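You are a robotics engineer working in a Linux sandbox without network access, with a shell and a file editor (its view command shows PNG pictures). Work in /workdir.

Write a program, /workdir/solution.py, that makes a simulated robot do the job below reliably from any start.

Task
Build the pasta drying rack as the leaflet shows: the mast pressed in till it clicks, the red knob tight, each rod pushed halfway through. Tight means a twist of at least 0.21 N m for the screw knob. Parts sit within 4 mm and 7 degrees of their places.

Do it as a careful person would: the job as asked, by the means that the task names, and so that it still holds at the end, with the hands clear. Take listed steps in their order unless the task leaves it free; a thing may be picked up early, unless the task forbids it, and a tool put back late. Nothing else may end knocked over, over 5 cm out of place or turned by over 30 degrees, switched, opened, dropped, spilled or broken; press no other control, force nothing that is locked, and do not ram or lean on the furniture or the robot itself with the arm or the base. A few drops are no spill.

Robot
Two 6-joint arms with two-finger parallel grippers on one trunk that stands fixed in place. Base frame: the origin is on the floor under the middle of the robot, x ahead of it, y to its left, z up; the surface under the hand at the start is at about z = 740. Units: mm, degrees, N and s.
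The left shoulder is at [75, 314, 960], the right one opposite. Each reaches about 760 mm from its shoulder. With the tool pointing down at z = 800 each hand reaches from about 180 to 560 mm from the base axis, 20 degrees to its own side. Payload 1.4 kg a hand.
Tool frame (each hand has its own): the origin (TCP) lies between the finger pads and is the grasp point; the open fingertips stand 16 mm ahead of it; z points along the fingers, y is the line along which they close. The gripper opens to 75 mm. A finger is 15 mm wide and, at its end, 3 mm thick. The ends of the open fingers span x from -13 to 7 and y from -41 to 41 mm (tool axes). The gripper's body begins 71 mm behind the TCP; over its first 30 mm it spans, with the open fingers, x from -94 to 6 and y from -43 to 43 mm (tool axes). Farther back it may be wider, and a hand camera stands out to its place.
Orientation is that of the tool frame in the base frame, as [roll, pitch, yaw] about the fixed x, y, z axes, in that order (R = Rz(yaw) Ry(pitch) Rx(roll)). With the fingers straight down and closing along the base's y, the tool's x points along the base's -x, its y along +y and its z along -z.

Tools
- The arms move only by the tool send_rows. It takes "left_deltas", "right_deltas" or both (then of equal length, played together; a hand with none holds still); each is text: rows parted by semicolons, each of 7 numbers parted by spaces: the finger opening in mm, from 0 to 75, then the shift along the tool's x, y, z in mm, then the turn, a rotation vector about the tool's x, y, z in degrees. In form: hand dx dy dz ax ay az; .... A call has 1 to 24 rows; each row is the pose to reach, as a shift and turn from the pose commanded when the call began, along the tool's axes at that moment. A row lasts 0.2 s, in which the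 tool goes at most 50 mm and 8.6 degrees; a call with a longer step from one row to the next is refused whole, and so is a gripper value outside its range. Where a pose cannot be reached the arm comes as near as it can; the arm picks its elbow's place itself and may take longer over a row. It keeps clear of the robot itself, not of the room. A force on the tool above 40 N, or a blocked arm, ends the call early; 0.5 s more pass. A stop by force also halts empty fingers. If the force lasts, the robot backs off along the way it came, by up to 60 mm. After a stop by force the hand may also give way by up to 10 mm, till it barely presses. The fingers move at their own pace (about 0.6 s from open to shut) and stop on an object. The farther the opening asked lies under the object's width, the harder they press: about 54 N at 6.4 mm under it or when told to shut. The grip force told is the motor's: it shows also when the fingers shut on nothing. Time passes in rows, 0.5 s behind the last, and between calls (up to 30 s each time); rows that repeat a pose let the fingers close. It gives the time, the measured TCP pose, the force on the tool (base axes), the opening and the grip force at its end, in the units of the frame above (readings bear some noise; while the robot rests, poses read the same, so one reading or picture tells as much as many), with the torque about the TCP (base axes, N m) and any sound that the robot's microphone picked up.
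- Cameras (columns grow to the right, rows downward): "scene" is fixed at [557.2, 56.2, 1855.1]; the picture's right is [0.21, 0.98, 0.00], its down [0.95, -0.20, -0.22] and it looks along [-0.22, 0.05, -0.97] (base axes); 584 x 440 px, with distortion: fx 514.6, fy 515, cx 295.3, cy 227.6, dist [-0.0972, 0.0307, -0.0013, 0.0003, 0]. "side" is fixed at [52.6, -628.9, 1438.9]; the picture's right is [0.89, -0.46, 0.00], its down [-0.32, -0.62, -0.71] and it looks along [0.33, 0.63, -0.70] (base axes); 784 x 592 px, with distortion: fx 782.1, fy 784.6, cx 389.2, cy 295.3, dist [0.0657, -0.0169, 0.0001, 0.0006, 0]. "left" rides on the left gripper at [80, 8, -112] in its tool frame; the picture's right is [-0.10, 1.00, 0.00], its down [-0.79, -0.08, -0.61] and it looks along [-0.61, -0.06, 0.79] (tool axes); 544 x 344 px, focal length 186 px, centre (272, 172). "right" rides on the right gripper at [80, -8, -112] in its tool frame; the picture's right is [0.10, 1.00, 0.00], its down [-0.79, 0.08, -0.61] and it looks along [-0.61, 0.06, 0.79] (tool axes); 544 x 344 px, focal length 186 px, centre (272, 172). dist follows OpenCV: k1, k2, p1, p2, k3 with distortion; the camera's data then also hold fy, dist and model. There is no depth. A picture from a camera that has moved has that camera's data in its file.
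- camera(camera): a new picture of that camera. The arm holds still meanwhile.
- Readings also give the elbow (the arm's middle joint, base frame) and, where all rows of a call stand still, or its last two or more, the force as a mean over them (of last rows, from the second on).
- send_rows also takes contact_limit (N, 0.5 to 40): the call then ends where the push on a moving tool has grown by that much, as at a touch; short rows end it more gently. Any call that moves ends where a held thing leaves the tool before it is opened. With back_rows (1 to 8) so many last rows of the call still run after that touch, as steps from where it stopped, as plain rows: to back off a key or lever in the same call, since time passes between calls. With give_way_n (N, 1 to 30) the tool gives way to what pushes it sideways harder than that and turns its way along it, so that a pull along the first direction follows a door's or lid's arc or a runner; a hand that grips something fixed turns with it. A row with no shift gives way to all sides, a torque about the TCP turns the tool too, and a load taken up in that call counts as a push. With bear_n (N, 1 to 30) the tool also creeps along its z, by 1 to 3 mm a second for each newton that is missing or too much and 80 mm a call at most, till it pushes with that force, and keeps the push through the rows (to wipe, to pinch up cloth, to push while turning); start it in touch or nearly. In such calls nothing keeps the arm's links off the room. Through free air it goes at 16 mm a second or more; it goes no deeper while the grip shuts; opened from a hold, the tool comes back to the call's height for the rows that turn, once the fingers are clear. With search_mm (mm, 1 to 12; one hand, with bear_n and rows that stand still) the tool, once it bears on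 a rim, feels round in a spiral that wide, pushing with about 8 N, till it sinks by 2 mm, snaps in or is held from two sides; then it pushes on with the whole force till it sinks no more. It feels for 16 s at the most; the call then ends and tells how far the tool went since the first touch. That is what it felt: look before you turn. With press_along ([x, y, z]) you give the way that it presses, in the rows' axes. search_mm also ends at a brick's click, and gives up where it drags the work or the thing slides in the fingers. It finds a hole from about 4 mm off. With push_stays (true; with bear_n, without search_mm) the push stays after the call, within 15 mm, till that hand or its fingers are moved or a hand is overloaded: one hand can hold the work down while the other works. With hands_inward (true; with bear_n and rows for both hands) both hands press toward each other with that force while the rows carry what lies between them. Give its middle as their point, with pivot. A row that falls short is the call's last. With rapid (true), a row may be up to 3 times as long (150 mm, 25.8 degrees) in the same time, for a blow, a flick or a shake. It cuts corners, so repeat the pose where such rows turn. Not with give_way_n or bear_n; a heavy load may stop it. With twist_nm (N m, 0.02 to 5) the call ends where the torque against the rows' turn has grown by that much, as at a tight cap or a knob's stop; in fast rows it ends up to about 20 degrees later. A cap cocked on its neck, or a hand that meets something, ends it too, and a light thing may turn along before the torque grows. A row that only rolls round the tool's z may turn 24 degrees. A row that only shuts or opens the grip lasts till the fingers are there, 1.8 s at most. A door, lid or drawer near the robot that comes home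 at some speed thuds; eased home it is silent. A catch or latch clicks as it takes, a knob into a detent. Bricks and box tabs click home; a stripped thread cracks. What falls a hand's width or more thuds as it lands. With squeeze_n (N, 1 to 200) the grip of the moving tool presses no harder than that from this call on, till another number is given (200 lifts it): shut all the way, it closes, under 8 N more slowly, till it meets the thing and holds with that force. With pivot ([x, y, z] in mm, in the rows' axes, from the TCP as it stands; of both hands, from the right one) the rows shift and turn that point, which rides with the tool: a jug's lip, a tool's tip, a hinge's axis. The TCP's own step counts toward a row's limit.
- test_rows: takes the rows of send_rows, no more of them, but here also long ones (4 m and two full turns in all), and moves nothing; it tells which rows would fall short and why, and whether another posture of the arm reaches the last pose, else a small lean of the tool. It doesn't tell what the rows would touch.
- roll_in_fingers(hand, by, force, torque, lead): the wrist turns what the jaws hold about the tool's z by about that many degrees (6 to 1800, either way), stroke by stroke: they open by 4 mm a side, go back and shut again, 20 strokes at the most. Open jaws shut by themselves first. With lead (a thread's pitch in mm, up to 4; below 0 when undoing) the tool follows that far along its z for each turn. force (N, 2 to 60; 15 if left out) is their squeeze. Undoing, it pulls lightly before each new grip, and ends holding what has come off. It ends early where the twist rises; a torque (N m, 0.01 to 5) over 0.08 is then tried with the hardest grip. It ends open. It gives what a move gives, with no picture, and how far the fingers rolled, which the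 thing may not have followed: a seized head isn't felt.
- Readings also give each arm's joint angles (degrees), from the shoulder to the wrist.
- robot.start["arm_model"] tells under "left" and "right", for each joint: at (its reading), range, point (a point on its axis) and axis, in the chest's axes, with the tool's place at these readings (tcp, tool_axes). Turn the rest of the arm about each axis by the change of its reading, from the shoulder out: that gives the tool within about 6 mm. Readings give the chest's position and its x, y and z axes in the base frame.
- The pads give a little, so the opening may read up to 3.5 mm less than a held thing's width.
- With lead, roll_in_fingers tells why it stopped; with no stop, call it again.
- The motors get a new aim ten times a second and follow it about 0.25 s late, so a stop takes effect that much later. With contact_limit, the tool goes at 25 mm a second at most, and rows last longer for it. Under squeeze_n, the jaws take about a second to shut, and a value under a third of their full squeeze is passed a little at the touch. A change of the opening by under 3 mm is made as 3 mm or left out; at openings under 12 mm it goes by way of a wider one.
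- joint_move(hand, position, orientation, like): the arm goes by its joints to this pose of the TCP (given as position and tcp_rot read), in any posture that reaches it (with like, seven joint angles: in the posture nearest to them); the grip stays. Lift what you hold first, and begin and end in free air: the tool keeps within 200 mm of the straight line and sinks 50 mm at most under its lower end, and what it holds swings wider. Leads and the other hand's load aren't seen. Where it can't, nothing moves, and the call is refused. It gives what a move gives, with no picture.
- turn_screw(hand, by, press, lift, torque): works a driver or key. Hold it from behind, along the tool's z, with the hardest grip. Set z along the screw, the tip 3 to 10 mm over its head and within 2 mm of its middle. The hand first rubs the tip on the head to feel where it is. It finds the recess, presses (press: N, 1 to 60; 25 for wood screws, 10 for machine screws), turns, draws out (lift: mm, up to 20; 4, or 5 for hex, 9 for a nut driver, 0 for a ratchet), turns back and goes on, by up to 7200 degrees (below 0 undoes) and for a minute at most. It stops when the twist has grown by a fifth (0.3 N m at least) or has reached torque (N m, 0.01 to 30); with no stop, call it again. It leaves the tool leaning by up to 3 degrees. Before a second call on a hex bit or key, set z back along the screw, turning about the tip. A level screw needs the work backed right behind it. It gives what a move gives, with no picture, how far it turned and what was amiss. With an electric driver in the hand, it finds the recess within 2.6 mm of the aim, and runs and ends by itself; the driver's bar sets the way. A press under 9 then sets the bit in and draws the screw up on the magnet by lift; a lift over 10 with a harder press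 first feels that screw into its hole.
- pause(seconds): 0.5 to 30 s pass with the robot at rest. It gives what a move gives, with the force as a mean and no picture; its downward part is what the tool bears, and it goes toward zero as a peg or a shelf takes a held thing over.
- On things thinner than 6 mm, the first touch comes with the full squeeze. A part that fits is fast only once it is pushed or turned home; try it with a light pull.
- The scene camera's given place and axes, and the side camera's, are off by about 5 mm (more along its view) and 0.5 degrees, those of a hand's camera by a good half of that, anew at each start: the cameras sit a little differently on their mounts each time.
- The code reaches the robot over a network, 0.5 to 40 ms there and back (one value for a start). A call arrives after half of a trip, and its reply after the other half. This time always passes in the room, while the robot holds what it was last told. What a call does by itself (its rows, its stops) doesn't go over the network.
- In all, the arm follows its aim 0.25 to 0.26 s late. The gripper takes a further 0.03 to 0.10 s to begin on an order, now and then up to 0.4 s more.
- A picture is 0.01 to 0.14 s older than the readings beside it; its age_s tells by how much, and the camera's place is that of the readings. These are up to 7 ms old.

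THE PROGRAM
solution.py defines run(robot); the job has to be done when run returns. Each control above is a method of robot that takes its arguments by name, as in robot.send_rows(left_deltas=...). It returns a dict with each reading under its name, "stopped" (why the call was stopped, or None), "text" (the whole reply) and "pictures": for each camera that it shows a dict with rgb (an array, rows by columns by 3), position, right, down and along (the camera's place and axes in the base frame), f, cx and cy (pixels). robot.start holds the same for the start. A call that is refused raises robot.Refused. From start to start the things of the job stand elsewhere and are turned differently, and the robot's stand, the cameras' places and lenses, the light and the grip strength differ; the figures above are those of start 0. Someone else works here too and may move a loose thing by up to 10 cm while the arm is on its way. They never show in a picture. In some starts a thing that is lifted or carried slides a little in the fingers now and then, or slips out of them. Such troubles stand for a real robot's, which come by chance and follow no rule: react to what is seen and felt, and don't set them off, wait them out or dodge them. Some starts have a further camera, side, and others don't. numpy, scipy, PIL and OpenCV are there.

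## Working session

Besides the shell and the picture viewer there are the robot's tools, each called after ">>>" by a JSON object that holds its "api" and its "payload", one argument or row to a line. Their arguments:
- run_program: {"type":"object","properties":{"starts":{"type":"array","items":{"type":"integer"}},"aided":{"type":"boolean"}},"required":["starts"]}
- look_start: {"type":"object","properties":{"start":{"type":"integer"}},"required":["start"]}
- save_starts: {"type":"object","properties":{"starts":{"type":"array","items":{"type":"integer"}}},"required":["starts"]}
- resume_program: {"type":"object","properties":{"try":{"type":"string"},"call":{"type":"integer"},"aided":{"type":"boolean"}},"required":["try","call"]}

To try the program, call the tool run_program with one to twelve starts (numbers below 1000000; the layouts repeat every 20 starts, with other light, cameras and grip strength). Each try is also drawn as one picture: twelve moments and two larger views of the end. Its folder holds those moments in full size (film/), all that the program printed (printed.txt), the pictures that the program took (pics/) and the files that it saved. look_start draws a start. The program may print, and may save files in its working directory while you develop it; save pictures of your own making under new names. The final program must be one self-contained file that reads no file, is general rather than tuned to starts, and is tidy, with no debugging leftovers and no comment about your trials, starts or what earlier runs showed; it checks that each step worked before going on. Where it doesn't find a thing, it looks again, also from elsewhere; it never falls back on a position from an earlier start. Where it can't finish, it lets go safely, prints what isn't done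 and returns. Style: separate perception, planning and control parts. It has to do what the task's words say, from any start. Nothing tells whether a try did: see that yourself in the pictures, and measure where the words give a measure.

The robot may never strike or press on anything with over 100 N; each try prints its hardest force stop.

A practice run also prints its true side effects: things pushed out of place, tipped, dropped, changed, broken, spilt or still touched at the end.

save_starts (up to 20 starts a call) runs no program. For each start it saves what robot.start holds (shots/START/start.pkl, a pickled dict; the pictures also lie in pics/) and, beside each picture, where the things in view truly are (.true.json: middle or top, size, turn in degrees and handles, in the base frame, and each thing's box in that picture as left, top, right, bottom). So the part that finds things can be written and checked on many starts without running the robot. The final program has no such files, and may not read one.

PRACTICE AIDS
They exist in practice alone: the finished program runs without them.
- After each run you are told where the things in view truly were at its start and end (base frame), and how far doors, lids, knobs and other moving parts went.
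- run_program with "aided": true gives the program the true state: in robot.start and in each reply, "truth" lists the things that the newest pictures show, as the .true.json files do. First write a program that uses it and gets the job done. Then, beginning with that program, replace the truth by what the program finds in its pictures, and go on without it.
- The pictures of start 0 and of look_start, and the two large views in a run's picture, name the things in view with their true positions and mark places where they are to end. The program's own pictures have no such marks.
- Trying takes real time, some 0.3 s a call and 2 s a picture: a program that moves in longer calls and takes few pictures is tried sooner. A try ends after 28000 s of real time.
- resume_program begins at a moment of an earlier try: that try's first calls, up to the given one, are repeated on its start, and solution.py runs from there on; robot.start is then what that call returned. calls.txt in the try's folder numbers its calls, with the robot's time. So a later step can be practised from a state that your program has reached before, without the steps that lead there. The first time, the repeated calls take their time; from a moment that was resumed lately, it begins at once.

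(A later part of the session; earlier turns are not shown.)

```bash
cd /workdir && cat src/d_*.py
```

```text
# =====================================================================================
# Perception: pictures, edges and the fitting of poses to them
# =====================================================================================

MAT_TINT = np.array([-0.185, 0.185])
OUTLINE_BIAS = 0.15


def ramp(value, low, high):
    return np.clip((value - low) / (high - low), 0, 1)


def tints(rgb):
    """Log ratios red/green and green/blue, and log brightness."""
    logs = np.log(cv2.GaussianBlur(rgb, (0, 0), 0.7) + 4)
    return logs[..., 0] - logs[..., 1], logs[..., 1] - logs[..., 2], logs.mean(-1)


def colour_cast(rgb):
    """A camera's colour cast, taken from the green table top."""
    red, yellow, light = tints(np.asarray(rgb, np.float32))
    green = (yellow - red > 0.26) & (red < -0.06) & (yellow < 0.4) & (light > 3.8)
    return np.median([red[green], yellow[green]], axis=1) - MAT_TINT if green.sum() > 2000 else np.zeros(2)


def given_pose(data):
    axes = Rotation.from_matrix(np.column_stack([data["right"], data["down"], data["along"]])).as_matrix()
    return frame(data["position"], *axes.T)


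class Picture:
    """A picture with its lens. Its pose has x to the right, y down and z along the view."""

    def __init__(self, camera, data, cast=(0.0, 0.0)):
        self.camera, self.pose = camera, camera.pose
        self.focal = np.array([data["f"], data.get("fy", data["f"])], float)
        self.centre = np.array([data["cx"], data["cy"]], float) - 0.5
        self.dist = np.asarray(data.get("dist", np.zeros(5)), float)
        self.rgb = np.asarray(data["rgb"], np.float32)
        self.size = np.array(self.rgb.shape[1::-1])
        red, yellow, self.light = tints(self.rgb)
        self.red, self.yellow = red - np.float32(cast[0]), yellow - np.float32(cast[1])
        self.screens = []
        self._maps = {}

    def frozen(self):
        """The picture with a camera that no fit moves."""
        picture = copy.copy(self)
        picture.camera, picture.screens = Frame(self.pose), [body.at(body.pose) for body in self.screens]
        return picture

    def blank(self):
        """The picture's lens alone, to tell what the camera would see."""
        picture = copy.copy(self)
        picture.rgb = picture.red = picture.yellow = picture.light = picture._maps = None
        return picture

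    def bare(self):
        picture = copy.copy(self)
        picture.screens = []
        return picture

    def likeness(self, material, blur=0.0):
        """Per pixel, from 0 to 1: how much it looks like the material."""
        if (material, blur) not in self._maps:
            red, yellow, light = self.red, self.yellow, self.light
            if blur:
                like = cv2.GaussianBlur(self.likeness(material), (0, 0), blur)
            elif material == WOOD:
                like = (ramp(red, -0.03, 0.05) * ramp(red + yellow, 0.2, 0.33) * ramp(red - 0.25 * yellow, 0.2, 0.13)
                        * ramp(light, 2.9, 3.4))
            elif material == BROWN:
                like = (ramp(red, 0.04, 0.18) * ramp(red - 0.25 * yellow + 0.12 * (4.2 - light), 0.06, 0.15)
                        * ramp(red - yellow, 0.42, 0.25) * ramp(light, 5.0, 4.7))
                fringe = cv2.dilate(cv2.blur(like, (2, 2)), np.ones((5, 5))) * ramp(red, -0.06, 0.04) * ramp(light, 5.0, 4.7)
                like = np.maximum(like, fringe)
            elif material == RED:
                like = ramp(red - 0.6 * yellow, 0.15, 0.4)
            elif material == MARBLE:
                like = ramp(yellow - red, 0.27, 0.15) * ramp(red + yellow, 0.33, 0.2) * ramp(light, 4.1, 4.6)
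            elif material == BLACK:
                like = ramp(np.hypot(red, yellow), 0.2, 0.1) * ramp(light, 4.75, 4.4)
            elif material == MAT:
                like = ramp(red, -0.04, -0.11) * ramp(yellow - red, 0.12, 0.24)
            else:
                like = np.full(red.shape, 0.5)
            self._maps[material, blur] = like.astype(np.float32)
        return self._maps[material, blur]

    def pixels(self, local):
        xy = local[..., :2] / np.maximum(local[..., 2:], 1e-3)
        if self.dist.any():
            k1, k2, p1, p2, k3 = self.dist
            x, y = np.clip(xy[..., 0], -3, 3), np.clip(xy[..., 1], -3, 3)
            r2 = x * x + y * y
            s = np.minimum(r2, 1.2)
            gain = 1 + s * (k1 + s * (k2 + s * k3))
            xy = np.stack([x * gain + 2 * p1 * x * y + p2 * (r2 + 2 * x * x),
                           y * gain + p1 * (r2 + 2 * y * y) + 2 * p2 * x * y], -1)
        return np.clip(xy * self.focal + self.centre, -3e3, 3e3)

    def project(self, points):
        """Pixels of points, and whether they lie in the picture."""
        local = (points - self.pose[:3, 3]) @ self.pose[:3, :3]
        pixels = self.pixels(local)
        return pixels, (local[..., 2] > 15) & ((pixels > 3) & (pixels < self.size - 4)).all(-1)

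    def slopes(self, points):
        """Pixels of points, and their change for a millimetre along each base axis."""
        pixels = self.project(points[:, None] + np.vstack([np.zeros(3), np.eye(3) * 0.01]))[0]
        return pixels[:, 0], (pixels[:, 1:] - pixels[:, :1]) * 100

    def rays(self, pixels):
        lens = np.array([[self.focal[0], 0, self.centre[0]], [0, self.focal[1], self.centre[1]], [0, 0, 1]])
        xy = cv2.undistortPoints(np.asarray(pixels, float).reshape(-1, 1, 2), lens, self.dist).reshape(-1, 2)
        return np.column_stack([xy, np.ones(len(xy))]) @ self.pose[:3, :3].T

    def on_plane(self, pixels, height):
        rays = self.rays(pixels)
        return self.pose[:3, 3] + rays * ((height - self.pose[2, 3]) / np.minimum(rays[:, 2:], -1e-3))


def lookup(image, pixels):
    pixels = np.ascontiguousarray(pixels, np.float32)
    return cv2.remap(image, pixels, None, cv2.INTER_LINEAR, borderMode=cv2.BORDER_REPLICATE)


def hidden(eye, points, bodies, grow=-0.6):
    """Which points some body hides from the eye."""
    covered = np.zeros(len(points), bool)
    if not len(points):
        return covered
    ways = points - eye
    lengths = (ways * ways).sum(1)
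    for body in bodies:
        pose = body.pose
        for solid in body.shape.solids:
            to_middle = place(pose, solid.middle) - eye
            along = ways @ to_middle
            share = np.clip(along / lengths, 0, 1)
            miss = share * (share * lengths - 2 * along) + to_middle @ to_middle
            near = np.flatnonzero((miss < (solid.radius + abs(grow)) ** 2) & ~covered)
            if len(near):
                back = inverse(pose)
                covered[near] = solid.entry(place(back, eye), place(back, points[near]), grow) < 1
    return covered


class Edges:
    """The edge samples of some bodies that a picture should show, and the edges that it does show near them."""

    def __init__(self, picture, bodies, others=()):
        self.picture, self.bodies = picture, list(bodies)
        columns = [np.concatenate(c) for c in zip(*(self._facing(k, body) for k, body in enumerate(self.bodies)))]
        eye = picture.pose[:3, 3]
        keep = ~hidden(eye, columns[0], self.bodies + [b for b in others if b not in self.bodies])
        keep[keep] = ~hidden(eye, columns[0][keep], picture.screens, 1.5)
        points, self.local, along, out, self.outline, self.inner, self.material, self.owner = (c[keep] for c in columns)
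        self.pixels, slopes = picture.slopes(points)
        tangent = unit(np.einsum("nk,nkd->nd", along, slopes))
        self.normal = tangent[:, ::-1] * (1, -1)
        self.normal *= np.sign(np.einsum("nk,nkd,nd->n", out, slopes, self.normal))[:, None]

    def _facing(self, number, body):
        shape, pose = body.shape, body.pose
        to_eye = unit(place(inverse(pose), self.picture.pose[:3, 3]) - shape.point)
        front_a, front_b = (to_eye * shape.face_a).sum(1), (to_eye * shape.face_b).sum(1)
        lesser, greater = np.minimum(front_a, front_b), np.maximum(front_a, front_b)
        corner, limb = unit(shape.face_a + shape.face_b), shape.side != 0
        out = unit(cross(shape.along, to_eye))
        out *= np.where(limb, shape.side, np.sign((out * corner).sum(1) + 1e-9))[:, None]
        crease = ~limb & ~shape.inner & (lesser > 0.15)
        outline = limb | (~shape.inner & (lesser < 0.02) & (greater > 0.02))
        local = shape.point + np.where(crease[:, None], corner, out) * shape.radius[:, None]
        points = place(pose, local)
        use = (crease | outline | (shape.inner & (front_a > 0.3))) & (np.abs((to_eye * shape.along).sum(1)) < 0.97)
        use &= self.picture.project(points)[1]
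        return (points[use], local[use], shape.along[use] @ pose[:3, :3].T, out[use] @ pose[:3, :3].T, outline[use],
                shape.inner[use], shape.materials[use], np.full(use.sum(), number))

    def __len__(self):
        return len(self.owner)

    def points(self):
        poses = np.array([body.pose for body in self.bodies])[self.owner]
        return np.einsum("nij,nj->ni", poses[:, :3, :3], self.local) + poses[:, :3, 3]

    def likeness(self, pixels, blur=0.0, chosen=slice(None)):
        """How much the picture looks like each sample's material at pixels[sample, :]."""
        like, materials = np.zeros(pixels.shape[:2], np.float32), self.material[chosen]
        for material in np.unique(materials):
            like[materials == material] = lookup(self.picture.likeness(material, blur), pixels[materials == material])
        return like

    def search(self, reach):
        """Notes the three likeliest edges within reach of each sample: their offsets and their merits."""
        if not len(self):
            self.merit = self.found = np.zeros((0, 3))
            return
        steps = np.arange(-reach - 2.5, reach + 2.6, 0.5)
        line = self.pixels[:, None] + steps[:, None] * self.normal[:, None]
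        aside = (self.normal[:, ::-1] * (0.8, -0.8))[:, None]
        colour = sum(lookup(self.picture.rgb, line + k * aside) for k in (-1, 0, 1)) / 3
        change = colour[:, 2:] + np.roll(colour, -1, 1)[:, 2:] * 0.5 - colour[:, :-2] - np.roll(colour, 1, 1)[:, :-2] * 0.5
        grey = change.mean(-1, keepdims=True)
        strength = np.sqrt(grey[..., 0] ** 2 + 1.5 * ((change - grey) ** 2).sum(-1))
        like = self.likeness(line)
        before, here, after = strength[:, 3:-5], strength[:, 4:-4], strength[:, 5:-3]
        inside, outside = np.maximum(like[:, 2:-8], like[:, :-10]), np.minimum(like[:, 8:-2], like[:, 10:])
        fitting = np.where(self.outline[:, None], (0.08 + inside) * (1.08 - 0.75 * outside),
                           np.where(self.inner[:, None], 0.4 * inside, 0.5 * np.minimum(inside, outside)))
        fitting[self.material == STEEL] = 0.5
        contrast = here / (0.12 * colour.mean(-1)[:, 5:-5] + 6)
        merit = np.where((here >= before) & (here > after), fitting * contrast ** 2 / (1 + contrast ** 2), 0)
        offset = steps[5:-5] + 0.25 * (after - before) / np.maximum(2 * here - before - after, 1e-3)
        best = np.argsort(-merit, axis=1)[:, :3]
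        self.merit = np.take_along_axis(merit, best, 1)
        self.found = np.where(self.merit > 0, np.take_along_axis(offset, best, 1), 0)

    def misses(self, spread):
        """Per sample: its distance in pixels from its edge, the trust in that, and the distance's slope."""
        points = self.points()
        pixels, slopes = self.picture.slopes(points)
        gaps = (((pixels - self.pixels) * self.normal).sum(1) - OUTLINE_BIAS * self.outline)[:, None] - self.found
        odds = self.merit * np.exp(-0.5 * (gaps / spread) ** 2)
        total = odds.sum(1) + 1e-9
        trust = total / (total + 0.12) * (odds * self.merit).sum(1) / total
        return (odds * gaps).sum(1) / total, trust, np.einsum("nkd,nd->nk", slopes, self.normal), points

    def size(self, body):
        """How many pixels the body's samples span."""
        return np.ptp(self.pixels[self.owner == self.bodies.index(body)], axis=0).max()

    def support(self, body=None):
        """The share of the outline samples that lie on a fitting edge, and how many such samples there are."""
        if not len(self) or body not in self.bodies + [None]:
            return 0.0, 0
        mine = self.outline & (self.material != STEEL)
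        if body is not None:
            mine &= self.owner == self.bodies.index(body)
        return (self.misses(0.7)[1][mine] > 0.1).sum() / max(mine.sum(), 1), int(mine.sum())


def evidence(found, body):
    """How well the edges that were found bear out the body's pose: about the number of samples for it less those against."""
    total = 0.0
    for edges in found:
        if len(edges) and body in edges.bodies:
            mine = (edges.owner == edges.bodies.index(body)) & (edges.material != STEEL)
            hits = np.minimum(edges.misses(0.6)[1] / np.where(edges.outline, 0.25, 0.12), 1)
            total += np.where(edges.outline, hits - 0.5, 0.7 * hits - 0.2)[mine].sum()
    return total


class Estimator:
    """One joint Gaussian over the arms' errors, the cameras' places and the parts' poses."""

    EDGE_SIGMA = 0.6
    SHARED_SIGMA = np.array([0.12, 0.12, 0.2])

    def __init__(self):
        self.frames, self.covariance = [], np.zeros((0, 0))

    def add(self, frame, sigma):
        start, sigma = len(self.covariance), np.ravel(sigma)
        frame.slot = slice(start, start + len(sigma))
        self.frames.append(frame)
        self.covariance = np.pad(self.covariance, (0, len(sigma)))
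        self.covariance[frame.slot, frame.slot] = np.diag(sigma ** 2)
        return frame

    def loosen(self, frame, sigma, axes=None):
        """Adds doubt: along and about the frame's own axes, or those of the pose that is given as axes."""
        change = np.eye(6) if axes is None else np.linalg.solve(adjoint(frame.pose), adjoint(axes))
        self.covariance[frame.slot, frame.slot] += (change * np.square(sigma)) @ change.T

    def restart(self, frame, pose, sigma, parent=None, axes=None):
        """Forgets what was known of the frame and puts it at the pose."""
        if frame.slot is None:
            self.add(frame, np.zeros(6))
        frame.parent, frame.offset = parent, pose if parent is None else inverse(parent.pose) @ pose
        self.covariance[frame.slot], self.covariance[:, frame.slot] = 0, 0
        self.loosen(frame, sigma, axes)

    def fade(self, hand, travel):
        """The passing part of an arm's error is the less known, the farther its joints have gone."""
        kept, passing = np.exp(-travel / 15), slice(hand.slot.stop - 6, hand.slot.stop)
        self.covariance[passing] *= kept
        self.covariance[:, passing] *= kept
        self.covariance[passing, passing] += np.diag(hand.ERROR_SIGMA[-1] ** 2 * (1 - kept ** 2))
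        hand.errors = hand.errors * np.array([1, 1, 1, kept])[:, None]

    def twists(self, frame, other=None):
        count = len(self.covariance)
        return frame.twists(count) - (0 if other is None else other.twists(count))

    def doubt(self, frame, other=None, axes=None):
        """The covariance of the frame's pose as seen from the other."""
        rows = np.linalg.solve(adjoint(frame.pose if axes is None else axes), self.twists(frame, other))
        return rows @ self.covariance @ rows.T

    def vagueness(self, picture, body):
        """How many pixels off the body may show; 0 if it is out of the picture."""
        corners = place(body.pose, body.shape.corners)
        corners = corners[picture.project(corners)[1]]
        if not len(corners):
            return 0.0
        slopes = picture.slopes(corners.mean(0)[None])[1][0]
        return np.sqrt(np.trace(slopes.T @ self.doubt(body, picture.camera, shift(*corners.mean(0)))[:3, :3] @ slopes))

    def hand_over(self, frame, parent):
        """From now on the frame rides on another parent."""
        change, pose = np.eye(len(self.covariance)), frame.pose
        change[frame.slot] = np.linalg.solve(adjoint(pose), self.twists(frame, parent))
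        self.covariance = change @ self.covariance @ change.T
        frame.parent, frame.offset = parent, pose if parent is None else inverse(parent.pose) @ pose

    def assume(self, frame, pose, sigma, other=None, axes=None):
        """Takes in that the frame is at the pose, which rides on the other frame."""
        axes = pose if axes is None else axes
        rows = np.linalg.solve(adjoint(axes), self.twists(frame, other))
        miss = difference(inverse(axes) @ pose @ inverse(frame.pose) @ axes, np.eye(4))
        gain = np.linalg.solve(rows @ self.covariance @ rows.T + np.diag(np.square(sigma)), rows @ self.covariance).T
        self.correct(gain @ miss)
        self.covariance = self.covariance - gain @ rows @ self.covariance

    def correct(self, step):
        for frame in self.frames:
            frame.correct(step[frame.slot])

    def remember(self):
        return [dict(vars(frame)) for frame in self.frames], self.covariance.copy()

    def recall(self, memory):
        for frame, state in zip(self.frames, memory[0]):
            vars(frame).update(state)
        self.covariance = memory[1].copy()

    def scatter(self, picture, bodies, others=(), blurs=(4.0, 2.5, 1.5), draws=400, caution=0.002):
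        """A wide, coarse search by the colours on both sides of the outlines. Gives the step that it took."""
        rng = np.random.default_rng(0)
        gone = np.zeros(len(self.covariance))
        relative = np.vstack([self.twists(body, picture.camera) for body in bodies])
        values, vectors = np.linalg.eigh(relative @ self.covariance @ relative.T)
        modes = self.covariance @ relative.T @ vectors / np.sqrt(np.maximum(values, 1e-12))
        picture.pose = picture.camera.pose
        at = spread = None
        for blur in blurs:
            edges = Edges(picture, bodies, others)
            chosen = np.flatnonzero(edges.outline & (edges.material != STEEL))
            if len(chosen) < 6:
                break
            chosen = chosen[np.linspace(0, len(chosen) - 1, min(len(chosen), 160)).astype(int)]
            points = edges.points()[chosen]
            twists = (relative @ modes).reshape(len(bodies), 6, -1)[edges.owner[chosen]].transpose(0, 2, 1)
            ways = (twists[..., :3] + cross(twists[..., 3:], points[:, None])) @ picture.pose[:3, :3]
            local = (points - picture.pose[:3, 3]) @ picture.pose[:3, :3]
            if at is None:
                seen = (ways[..., :2] - ways[..., 2:] * (local[:, :2] / local[:, 2:])[:, None]) / local[:, 2:, None]
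                strongest = np.linalg.eigh(np.einsum("nid,njd->ij", seen, seen))[1][:, -6:]
                modes, ways = modes @ strongest, np.einsum("nid,ij->njd", ways, strongest)
                at, spread = np.zeros(6), np.eye(6) * 1.5
            across, best = edges.normal[chosen, None] * (blur + 0.5), np.zeros(6)
            for count in (draws, draws // 3):
                steps = best + rng.standard_normal((count, 6)) @ np.linalg.cholesky(spread).T
                steps[0] = best
                pixels = picture.pixels(local[:, None] + steps @ ways)
                scores = (edges.likeness(pixels - across, blur, chosen) - edges.likeness(pixels + across, blur, chosen)).mean(0)
                order = np.argsort(caution * ((at + steps) ** 2).sum(1) - scores)
                best = steps[order[0]]
                offsets = steps[order[:count // 16]] - best
                spread = 0.75 * offsets.T @ offsets / len(offsets) + 0.12 * spread
            at, gone = at + best, gone + modes @ best
            self.correct(modes @ best)
            picture.pose = picture.camera.pose
        return gone

    def fit(self, pictures, bodies, others=(), reaches=(5, 3, 2), gone=0.0):
        """Moves cameras and bodies till the bodies' edges lie on those in the pictures. Gives each picture's edges."""
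        prior = np.linalg.inv(self.covariance + 1e-8 * np.eye(len(self.covariance)))
        gone = gone + np.zeros(len(prior))
        for reach in reaches:
            self._follow(pictures)
            found = [Edges(picture, bodies, others) for picture in pictures]
            for edges in found:
                edges.search(reach)
            for spread in np.geomspace(0.5 * reach, max(0.2 * reach, 0.6), 3):
                matrix, pull = prior.copy(), -prior @ gone
                for edges in found:
                    self._weigh(edges, spread, matrix, pull)
                step = np.linalg.solve(matrix, pull)
                self.correct(step)
                self._follow(pictures)
                gone += step
        covariance = np.linalg.inv(matrix)
        self.covariance = (covariance + covariance.T) / 2
        return found

    def foreseen(self, picture, bodies, others):
        """Lessens the doubt as far as the picture would, if it showed the bodies where they are thought to be."""
        picture.pose = picture.camera.pose
        matrix = np.linalg.inv(self.covariance + 1e-8 * np.eye(len(self.covariance)))
        edges = Edges(picture, bodies, others)
        edges.found, edges.merit = np.zeros((len(edges), 1)), np.where(edges.outline, 0.5, 0.15)[:, None]
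        self._weigh(edges, self.EDGE_SIGMA, matrix, np.zeros(len(matrix)))
        self.covariance = np.linalg.inv(matrix)

    @staticmethod
    def _follow(pictures):
        for picture in pictures:
            picture.pose = picture.camera.pose

    def _weigh(self, edges, spread, matrix, pull):
        """Adds what the edges tell. Those of one body may share a small shift and swelling in the picture."""
        if not len(edges):
            return
        gaps, trust, slopes, points = edges.misses(spread)
        rows = np.column_stack([slopes, cross(points, slopes), edges.normal, edges.outline, gaps])
        weights, camera = trust / max(self.EDGE_SIGMA, spread) ** 2, self.twists(edges.picture.camera)
        for number in np.unique(edges.owner):
            mine = edges.owner == number
            sums = (rows[mine].T * weights[mine]) @ rows[mine]
            sums -= sums[:, 6:9] @ np.linalg.solve(sums[6:9, 6:9] + np.diag(self.SHARED_SIGMA ** -2), sums[6:9])
            twists = self.twists(edges.bodies[number]) - camera
            matrix += twists.T @ sums[:6, :6] @ twists
            pull -= twists.T @ sums[:6, 9]
```

```bash
cd /workdir && cat src/g_*.py
```

```text
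# =====================================================================================
# Planning: grips, and where a gripped part can be taken
# =====================================================================================

HOVER = 45.0
TILTS = np.array([-35, -25, -15, -5, 5, 15, 22, 29, 35, 40, 45, 50, 55])
HOPELESS = -50


def tool_axes(azimuth, tilt):
    """The tool pointing down, then leaning by tilt so that it points toward the azimuth."""
    return rot_z(azimuth) @ rot_y(180 - tilt)


def bearing(side, point):
    """The direction from a shoulder to a point."""
    return heading(point[:2] - SHOULDERS[side][:2, 3])


def stations(body):
    """Where a lying part may be gripped: (way along it from its middle, drawback)."""
    upright = abs(body.pose[2, 2]) > 0.7
    if body.kind == "mast":
        return [(z - MAST_LENGTH / 2, abs(z - 140) / 25) for z in (45, 75, 105, 130, 150)]
    if body.kind == "rod":
        return [(s * sign, drawback) for s, drawback in ((0, 0), (45, 1), (56, 0), (105, 2), (116, 4)) for sign in (1, -1)][1:]
    if body.kind in BLOCK_LENGTH:
        end = BLOCK_LENGTH[body.kind] / 2
        return [(s * sign, s / 30) for s in sorted({0, 16, 26, 34, end - 8}) for sign in ((1, -1) if s else (1,))]
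    return [(0, 0)] if upright or body.kind == "spacer" else [(1, 0)]


class Grips(collections.namedtuple("Grips", "poses widths worths")):
    """Tool poses in a part's frame, with the part's width between the fingers and what each grip is worth."""

    def only(self, chosen):
        return Grips(*(column[chosen] for column in self))

    def rated(self, merits):
        return Grips(self.poses, self.widths, self.worths + merits).only(self.worths + merits > HOPELESS)


def grips_from_above(body):
    """Ways to grip a lying part."""
    pose, size = body.pose, body.shape.size
    corners, upright = place(pose, body.shape.corners), abs(pose[2, 2]) > 0.7
    along = pose[:3, 0 if upright or body.kind in BLOCK_LENGTH else 2]
    step = 180 if not upright or body.kind in BLOCK_LENGTH else 90 if body.kind == "spacer" else 15
    top = corners[:, 2].max() - TABLE_Z
    depth = {"rod": max(top - 15, 1.5), "collar": 1.3, "knob": 7.0}.get(body.kind, 3.5)
    rows = []
    for azimuth, (way, drawback), tilt in itertools.product(heading(along) + np.arange(0, 360, step), stations(body), TILTS):
        axes = tool_axes(azimuth, tilt)
        corner = np.clip(tilt / 4 - 1.5, -9, 6)
        sunk = -min(place(axes, [(6 - corner, 0, 0), (-9 - corner, 0, 0)])[:, 2])
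        for height in (depth, top - 10) if tilt >= 50 and top - 10 > depth + 4 else (depth,):
            tip = np.r_[(body.middle + way * along)[:2], TABLE_Z + height + sunk]
            width = size[np.abs(axes[:3, 1] @ pose[:3, :3]).argmax()]
            rows.append((shift(*tip) @ axes @ shift(-corner, 0, -16), width, -drawback - 4 * (height > depth)))
    tools, widths, worths = map(np.array, zip(*rows))
    return Grips(inverse(pose) @ tools, widths, worths)


def open_width(width):
    return min(MAX_OPENING, width + (22 if width > 20 else 13))


class Destination:
    """Where a part is to go: for each variant, the poses that it passes, from hovering to seated.

    It has to be carried through the least of them; it may meet what is in touch.
    """

    def __init__(self, poses, touch=(), least=None, worths=None, base=None):
        self.base, self.touch = base or Frame(shift()), list(touch)
        self.local = inverse(self.base.pose) @ np.asarray(poses)
        self.least = self.local.shape[1] if least is None else least
        self.worths = np.zeros(len(self.local)) if worths is None else np.asarray(worths)

    @property
    def poses(self):
        return self.base.pose @ self.local

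    def ease(self, hand, angles):
        """What the arm's last postures are worth."""
        return 0.0


Plan = collections.namedtuple("Plan", "score side grip width variant reached")


def best_of(plans):
    return max(filter(None, plans), default=None, key=lambda plan: plan.score)


def merit(leeway, clearance):
    """What the room left to the joints (degrees) and round the arm (mm) is worth."""
    worth = -20 * np.exp(-leeway / 6) - 16 * np.exp(-np.clip(clearance, 0, None) / 5)
    return np.where((leeway > 1.5) & (clearance > 0), worth, 2 * HOPELESS)


def merits_along(room, tools, opening):
    """For each row of tool poses, how well the empty hand can go through them."""
    angles = room.hand.angles_for(tools)
    leeway, clearance = room.hand.leeway(angles).min(1), np.full(len(tools), -1.0)
    if (leeway > 1.5).any():
        clearance[leeway > 1.5] = room.clearance(angles[leeway > 1.5], opening, floor=False).reshape(-1, tools.shape[1]).min(1)
    return merit(leeway, clearance)


def pick_merits(room, tools, widths):
    """For each tool pose, how well the arm can come down to it and lift a part."""
    merits, widths = np.zeros(len(tools)), np.broadcast_to(widths, len(tools))
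    for width in np.unique(widths):
        mine = tools[widths == width]
        merits[widths == width] = merits_along(room, np.stack([mine, shift(0, 0, HOVER) @ mine], 1), open_width(width))
    return merits


def best_delivery(room, body, grips, destination, batches=12):
    """The best pair of a grip and a variant of the destination. None if none will do."""
    hand, least = room.hand, destination.least
    angles = hand.angles_for(destination.poses[None] @ grips.poses[:, None, None]).reshape(-1, destination.poses.shape[1], 6)
    grip_of, variant_of = np.divmod(np.arange(len(angles)), len(destination.poses))
    leeway = np.minimum.accumulate(hand.leeway(angles), axis=1)
    worths = grips.worths[grip_of] + destination.worths[variant_of] + destination.ease(hand, angles[:, -1])
    hopes = merit(leeway[:, least - 1], FAR) + worths
    order = np.argsort(-hopes)
    best = Plan(1.8 * HOPELESS, *[None] * 5)
    for batch in np.split(order[:100 * batches], range(100, min(len(order), 100 * batches), 100)):
        batch = batch[hopes[batch] > best.score + 0.5]
        if not len(batch):
            break
        clearance = room.clearance(angles[batch, least - 1], grips.widths[grip_of[batch]].max() + 4, floor=False)
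        bounds = merit(leeway[batch, least - 1], clearance) + worths[batch]
        for k, bound in sorted(zip(batch, bounds), key=lambda pair: -pair[1])[:25]:
            if bound > best.score + 0.5:
                grip, width = grips.poses[grip_of[k]], grips.widths[grip_of[k]]
                clearance = room.clearance(angles[k], width + 4, load_balls(body, inverse(grip)), destination.touch, False)
                merits = merit(leeway[k], np.minimum.accumulate(clearance))[least - 1:]
                merits = merits - 3.0 * np.arange(len(merits))[::-1] + worths[k]
                if merits.max() > best.score:
                    best = Plan(merits.max(), hand.side, grip, width, variant_of[k], least + merits.argmax())
    return best if best.side else None


def best_plan(rooms, body, destination):
    """The best way, with either arm, to take a lying part to the destination in one go."""
    grips = grips_from_above(body)
    return best_of(best_delivery(room.without([body]), body, grips.rated(pick_merits(room, body.pose @ grips.poses, grips.widths)),
                                 destination) for room in rooms)


def free_spots(table, radius, bodies):
    """Places on the table where a part that reaches this far from its middle has some room."""
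    low, high = np.maximum(table[0] + radius + 25, (230, -500)), np.minimum(table[1] - radius - 25, (640, 560))
    spots = np.stack(np.meshgrid(*(np.arange(a, b, 40) for a, b in zip(low, high)), TABLE_Z + 8), -1).reshape(-1, 3)
    gaps = [solid.clearance(place(inverse(body.pose), spots)) for body in bodies if body.kind not in ("table", "walls")
            for solid in body.shape.solids]
    return spots[np.min(gaps, 0) > min(radius, 45) + 18]


def onward_offers(room, body, lie, spots, destination):
    """(worth, x, y, yaw) for each spot from which this arm can take the part to the destination."""
    sample = body.at(lie.at(0, 0, 0))
    grips = grips_from_above(sample)
    lens_heights = (sample.pose @ grips.poses @ (*tool_balls("left", 0)[-1, :3], 1))[:, 2] - TABLE_Z
    plan = best_delivery(room, sample, grips.rated(merit(90, lens_heights - 19)), destination)
    if not plan:
        return []
    azimuth = heading(-(sample.pose @ plan.grip)[:3, 0])
    options = [(*spot[:2], bearing(plan.side, spot) + off - azimuth) for spot in spots for off in (0, -30, 30)]
    merits = pick_merits(room, np.array([lie.at(*option) for option in options]) @ plan.grip, plan.width)
    best = merits.reshape(-1, 3).argmax(1) + 3 * np.arange(len(spots))
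    return [(merits[k] + plan.score, *options[k]) for k in best if merits[k] > HOPELESS]


def table_lie(kind):
    return next(lie for lie in LIES if lie.kind == kind and lie.lift == 0)


def staging(rooms, body, destination, table, keep_clear=()):
    """Places on the table for a part to wait: best those from which it can go to the destination, then those near them."""
    lie, rooms = table_lie(body.kind), [room.without([body], keep_clear) for room in rooms]
    spots = free_spots(table, lie.size[0] / 2, rooms[0].bodies)
    offers = [offer for room in rooms if destination and len(spots) for offer in onward_offers(room, body, lie, spots, destination)]
    if not (offers if destination else len(spots)):
        return None
    offers = sorted(offers, reverse=True)[:70]
    ideal = offers[0][1:3] if offers else (500, 300)
    distances = np.linalg.norm(spots[:, :2] - ideal, axis=1)
    offers += [(-36 * bool(offers) - distances[k] / 25, *spots[k, :2], bearing("left", spots[k]) + off)
               for k in np.argsort(distances)[::3] for off in np.arange(0, lie.period or 1, 60)]
    turns = np.arange(0, 360, lie.period or 90)
    rolls = [rot_z(roll) for roll in ((0, 90, 180, 270) if body.kind == "mast" else (0,))]
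    poses = np.array([lie.at(x, y, yaw + extra) @ roll for _, x, y, yaw in offers for extra in turns for roll in rolls])
    return Destination(np.stack([shift(0, 0, HOVER) @ poses, poses], 1),
                       worths=np.repeat([offer[0] for offer in offers], len(turns) * len(rolls)))


Drag = collections.namedtuple("Drag", "score side tool way")


def hooking_tools(side, body):
    """Poses at which the shut fingertips reach over a lying part and just behind it, with their azimuths and tilts."""
    corners, rows = place(body.pose, body.shape.corners), []
    rim = ConvexHull(corners[:, :2]).equations
    for off, tilt, roll in itertools.product((0, -25, 25), (0, 20, 35, 45, 55, 60, 65), (0, -45, 45, -85, 85)):
        azimuth = bearing(side, body.middle) + off
        ahead = rot_z(azimuth)[:2, 0]
        edge = np.min(-(rim[:, :2] @ body.middle[:2] + rim[:, 2]) / np.maximum(rim[:, :2] @ ahead, 1e-6))
        tip = np.r_[body.middle[:2] + ahead * (edge + 7 + 8 * (tilt < 30)), max(corners[:, 2].max() - 7, TABLE_Z + 8)]
        rows.append((shift(*tip) @ tool_axes(azimuth, tilt) @ rot_z(roll) @ shift(0, 0, -16), azimuth, tilt))
    return map(np.array, zip(*rows))


def best_drag(rooms, body, table):
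    """The best way to draw a part that can't be gripped to where it can."""
    drags, others = [], [room.without([body]) for room in rooms]
    grips = grips_from_above(body)
    for room in others:
        tools, azimuths, tilts = hooking_tools(room.hand.side, body)
        for azimuth, length in itertools.product(np.unique(azimuths), (60, 110)):
            way, mine = -length * rot_z(azimuth)[:3, 0], azimuths == azimuth
            end = shift(*way) @ body.pose
            corners = place(end, body.shape.corners)[:, :2]
            if (corners < table[0] + 20).any() or (corners > table[1] - 20).any():
                continue
            steps = [shift(0, 0, HOVER), shift(), shift(*way / 2), shift(*way), shift(*way + HOVER * EZ)]
            merits = merits_along(room, np.stack([step @ tools[mine] for step in steps], 1), 0) - tilts[mine] / 10
            balls = np.vstack([load_balls(body, shift(*way * share) @ body.pose) for share in (0.25, 0.5, 0.75, 1)])
            if merits.max() > HOPELESS:
                gain = max(pick_merits(one, end @ grips.poses, grips.widths).max() for one in others)
                score = merits.max() + max(gain, -40) - length / 50 - 25 * (room.gap(balls) < 2)
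                drags.append(Drag(score, room.hand.side, tools[mine][merits.argmax()], way))
    return best_of(drags)


def viewpoints(room, mount, target, way, count=36):
    """Postures from which the hand's camera looks at the target from all sorts of sides, the likelier ones first."""
    hand = room.hand
    axes = np.array([tool_axes(azimuth, tilt) @ rot_z(roll) for azimuth in range(0, 360, 15) for tilt in range(-30, 106, 15)
                     for roll in (-90, -45, 0, 45, 90)])
    spots = np.array([(15, 0, 60), (25, 0, 100), (20, 0, 160), (40, 0, 230), (35, 75, 30), (35, -75, 30), (20, 100, 80),
                      (20, -100, 80), (20, 150, 140), (20, -150, 140)])
    angles = hand.angles_for(shift(*target) @ axes[:, None] @ np.array([shift(*-spot) for spot in spots])).reshape(-1, 6)
    angles = np.vstack([hand.angles, angles[hand.leeway(angles) > 6]])
    cameras = hand.pose_at(angles) @ mount
    local, rays = (inverse(cameras) @ (*target, 1))[:, :3], target - cameras[:, :3, 3]
    costs = 2 * np.log(np.linalg.norm(rays, axis=1)) - 0.5 * unit(rays) @ way + 0.3 * np.abs(local[:, :2] / local[:, 2:]).max(1)
    costs += np.minimum(travel(angles, hand.angles), 300) / 1000 + np.exp(-hand.leeway(angles) / 6)
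    order = np.argsort(costs)
    order = order[(np.abs(local[order, :2]) < local[order, 2:] * (1.0, 0.62)).all(1)][:2400]
    order = order[room.clearance(angles[order], hand.opening) > TRANSIT_MARGIN + 3] if len(order) else order
    sides = np.round(unit(rays[order]) * 4.5)
    firsts = np.sort(np.unique(sides, axis=0, return_index=True)[1])
    return angles[np.union1d(order[firsts][:count], order[order == 0])]


# =====================================================================================
# Planning: the rack
# =====================================================================================

STACK = ["short block", "spacer", "medium block", "spacer", "long block", "collar", "knob"]
SEATS = SHOULDER + np.cumsum([0] + [SHAPES[kind].size[2] for kind in STACK[:-1]])
FIRST_STROKE, SNAP_FORCE = 70.0, 22.0


class Socket(Destination):
    """A destination on or in a base part, which the part first meets this deep before it is home."""

    def __init__(self, base, depth, poses, touch, least=None):
        super().__init__(poses, touch, least, base=base)
        self.depth = depth


class PressFit(Socket):
    """An upright socket that takes a firm push, under which the wrist must not bend too far."""

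    def ease(self, hand, angles):
        points, axes = joint_lines(hand.parent.pose @ links(np.nan_to_num(angles)))
        bends = np.abs((cross(self.base.middle - points, EZ * SNAP_FORCE / 1000) * axes).sum(-1) / JOINT_STIFFNESS)
        return -np.maximum(bends.max(-1) - 10, 0)


def flipped(kind):
    """The part upside down in the same room."""
    return shift(0, 0, SHAPES[kind].size[2]) @ rot_x(180)


def into_foot(foot):
    heights = FOOT_HEIGHT + np.array([35, 5, -TENON])
    return PressFit(foot, TENON, [[foot.pose @ shift(0, 0, z) @ rot_z(yaw) for z in heights] for yaw in range(0, 360, 90)], [foot])


def onto_mast(mast, level, yaws, touch):
    """Down the mast to a seat. The last stretch may be left to the part's weight if the hand has no room for it."""
    kind, seat = STACK[level], SEATS[level]
    depth = (MAST_LENGTH if seat >= SHAFT_TOP else SHAFT_TOP) - seat
    if kind == "knob":
        steps = [shift(0, 0, MAST_LENGTH + 22), shift(0, 0, seat), shift(0, 0, seat) @ rot_z(-FIRST_STROKE)]
        return Socket(mast, depth, [[mast.pose @ step @ rot_z(yaw) for step in steps] for yaw in yaws], touch)
    last = np.arange(min(45, (SHAFT_TOP - seat - 26) // 15 * 15), 0, -15)
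    heights = np.r_[MAST_LENGTH + 22, MAST_LENGTH, max(seat, SHAFT_TOP - 26), seat + last, seat]
    poses = [[mast.pose @ shift(0, 0, z) @ rot_z(yaw) @ flip for z in heights] for yaw in yaws for flip in (shift(), flipped(kind))]
    return Socket(mast, depth, poses, touch, 4)


def rod_hole(block, end):
    """The frame of a rod hole's middle, with z through it."""
    return block.pose @ shift(end * (BLOCK_LENGTH[block.kind] / 2 - ROD_HOLE_INSET), 0, BLOCK_HEIGHT / 2) @ rot_x(90)


def through_block(block, end, touch):
    """A rod goes halfway through the hole, from either side, either end first and rolled any way."""
    ways = np.array([-ROD_LENGTH - 18 - 25, -ROD_LENGTH, -0.75 * ROD_LENGTH, -ROD_LENGTH / 2])
    poses = [[rod_hole(block, end) @ rot_x(side) @ rot_z(roll) @ shift(0, 0, way) @ flip for way in ways]
             for side in (0, 180) for roll in range(0, 360, 15) for flip in (shift(), flipped("rod"))]
    return Socket(block, ROD_LENGTH / 2 + 18, poses, touch)


class Joint:
    """A part's straight way home, which rides on the base part. Places on it are told by the way that is left."""

    def __init__(self, part, socket, plan):
        poses = socket.local[plan.variant]
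        self.part, self.base, self.depth, self.start = part, socket.base, socket.depth, poses[0]
        span = (poses[-1] - poses[0])[:3, 3]
        self.length, self.local_way = np.linalg.norm(span), unit(span)
        self.stop = (poses[-1] - poses[plan.reached - 1])[:3, 3] @ self.local_way
        self.nose = EZ * part.shape.size[2] * (self.start[:3, 2] @ span > 0)

    @property
    def way(self):
        return self.base.pose[:3, :3] @ self.local_way

    def pose(self, left):
        return self.base.pose @ shift(*self.local_way * (self.length - left)) @ self.start

    def tool(self, left):
        return self.pose(left) @ inverse(self.part.offset)

    @property
    def tip(self):
        """The nose in the tool frame."""
        return place(self.part.offset, self.nose)

    @property
    def left(self):
        return (place(self.pose(0), self.nose) - place(self.part.pose, self.nose)) @ self.way

    @property
    def miss(self):
        """How the part's nose lies off the way, along and about the part's axes."""
        return difference(inverse(self.pose(self.left) @ shift(*self.nose)) @ self.part.pose @ shift(*self.nose), shift())


def foot_sweep(start, end):
    return [Body("foot", blend(start, end, share)) for share in np.linspace(0, 1, 12)]


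def in_the_way(sweep, bodies, margin=14.0):
    """Those of the bodies that the foot would come too near to."""
    def gap(body):
        balls = load_balls(body, body.pose)
        return min((foot.shape.solids[0].clearance(place(inverse(foot.pose), balls[:, :3])) - balls[:, 3]).min() for foot in sweep)
    return [body for body in bodies if gap(body) < margin]


def work_places(foot, table, loose, fixed):
    """Poses for the foot at which the left arm reaches blocks that lie both ways, and the right arm the rods: best first."""
    options = []
    for x, y, side in itertools.product(range(330, 500, 20), range(-20, 121, 20), (0, 1)):
        yaw = wrapped(bearing("left", np.array([x, y])) + 45 - heading(foot.pose[:3, 0]), 90)
        yaw -= side * 90 * np.sign(yaw)
        pose = shift(x, y, TABLE_Z) @ rot_z(heading(foot.pose[:3, 0]) + yaw)
        if abs(yaw) < 56 and place(pose, foot.shape.corners)[:, 0].min() > table[0, 0] + 12:
            reach = np.linalg.norm(pose[:2, 3] - SHOULDERS["left"][:2, 3])
            cost = ((reach - 405) / 30) ** 2 + ((y - 25) / 45) ** 2 + np.linalg.norm(pose[:3, 3] - foot.pose[:3, 3]) / 150
            options.append((cost + abs(yaw) / 60, pose))
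    options.sort(key=lambda option: option[0])
    rated = []
    for cost, pose in options[:50]:
        sweep = foot_sweep(foot.pose, pose)
        if not in_the_way(sweep[3:], fixed, 6):
            rated.append((cost + sum(1.5 + 4 * (part.kind == "rod") for part in in_the_way(sweep[3:], loose)), pose))
    return [pose for _, pose in sorted(rated, key=lambda option: option[0])]


def best_slide(rooms, rack, goal):
    """The best grip on the standing mast by which to slide the rack till the foot is at the goal: a plan in the foot's frame."""
    foot, plans = rack[0], []
    options = list(itertools.product(range(0, 360, 90), (70, 78, 86, 95, -60, -70, -80, -90), (90, 110, 130, 150)))
    grips = np.array([shift(0, 0, z) @ tool_axes(azimuth, tilt) @ shift(0, 0, -3) for azimuth, tilt, z in options])
    near = np.stack([foot.pose @ grips, foot.pose @ grips @ shift(0, 0, -HOVER)], 1)
    far = np.stack([blend(foot.pose, goal, share) @ grips for share in (0.33, 0.67, 1)] + [goal @ grips @ shift(0, 0, -HOVER)], 1)
    for room in rooms:
        merits = merits_along(room, near, open_width(28)) + merits_along(room.without(rack), far, open_width(28))
        merits -= np.array(options)[:, 2] / 20
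        plans.append(merits.max() > HOPELESS and Plan(merits.max(), room.hand.side, grips[merits.argmax()], 28, 0, 0))
    return best_of(plans)


def knob_stroke(room, knob):
    """Tool poses, in order, for the longest stroke that tightens the knob. Empty if there is none."""
    upright, best = shift(*place(knob.pose, (0, 0, 15))), []
    azimuths = bearing(room.hand.side, knob.middle) + np.arange(75, -76, -5)
    for tilt in (30, 35, 40, 45, 50, 55, 60):
        tools = np.array([upright @ tool_axes(azimuth, tilt) @ shift(0, 0, -8) for azimuth in azimuths])
        good = merits_along(room, np.stack([tools, shift(0, 0, 6) @ tools], 1), open_width(32)) > -9
        runs = [list(run) for fit, run in itertools.groupby(range(len(tools)), good.__getitem__) if fit]
        longest = max(runs, key=len, default=[])
        if len(longest) > len(best) + 1:
            best = tools[longest]
    return best
```

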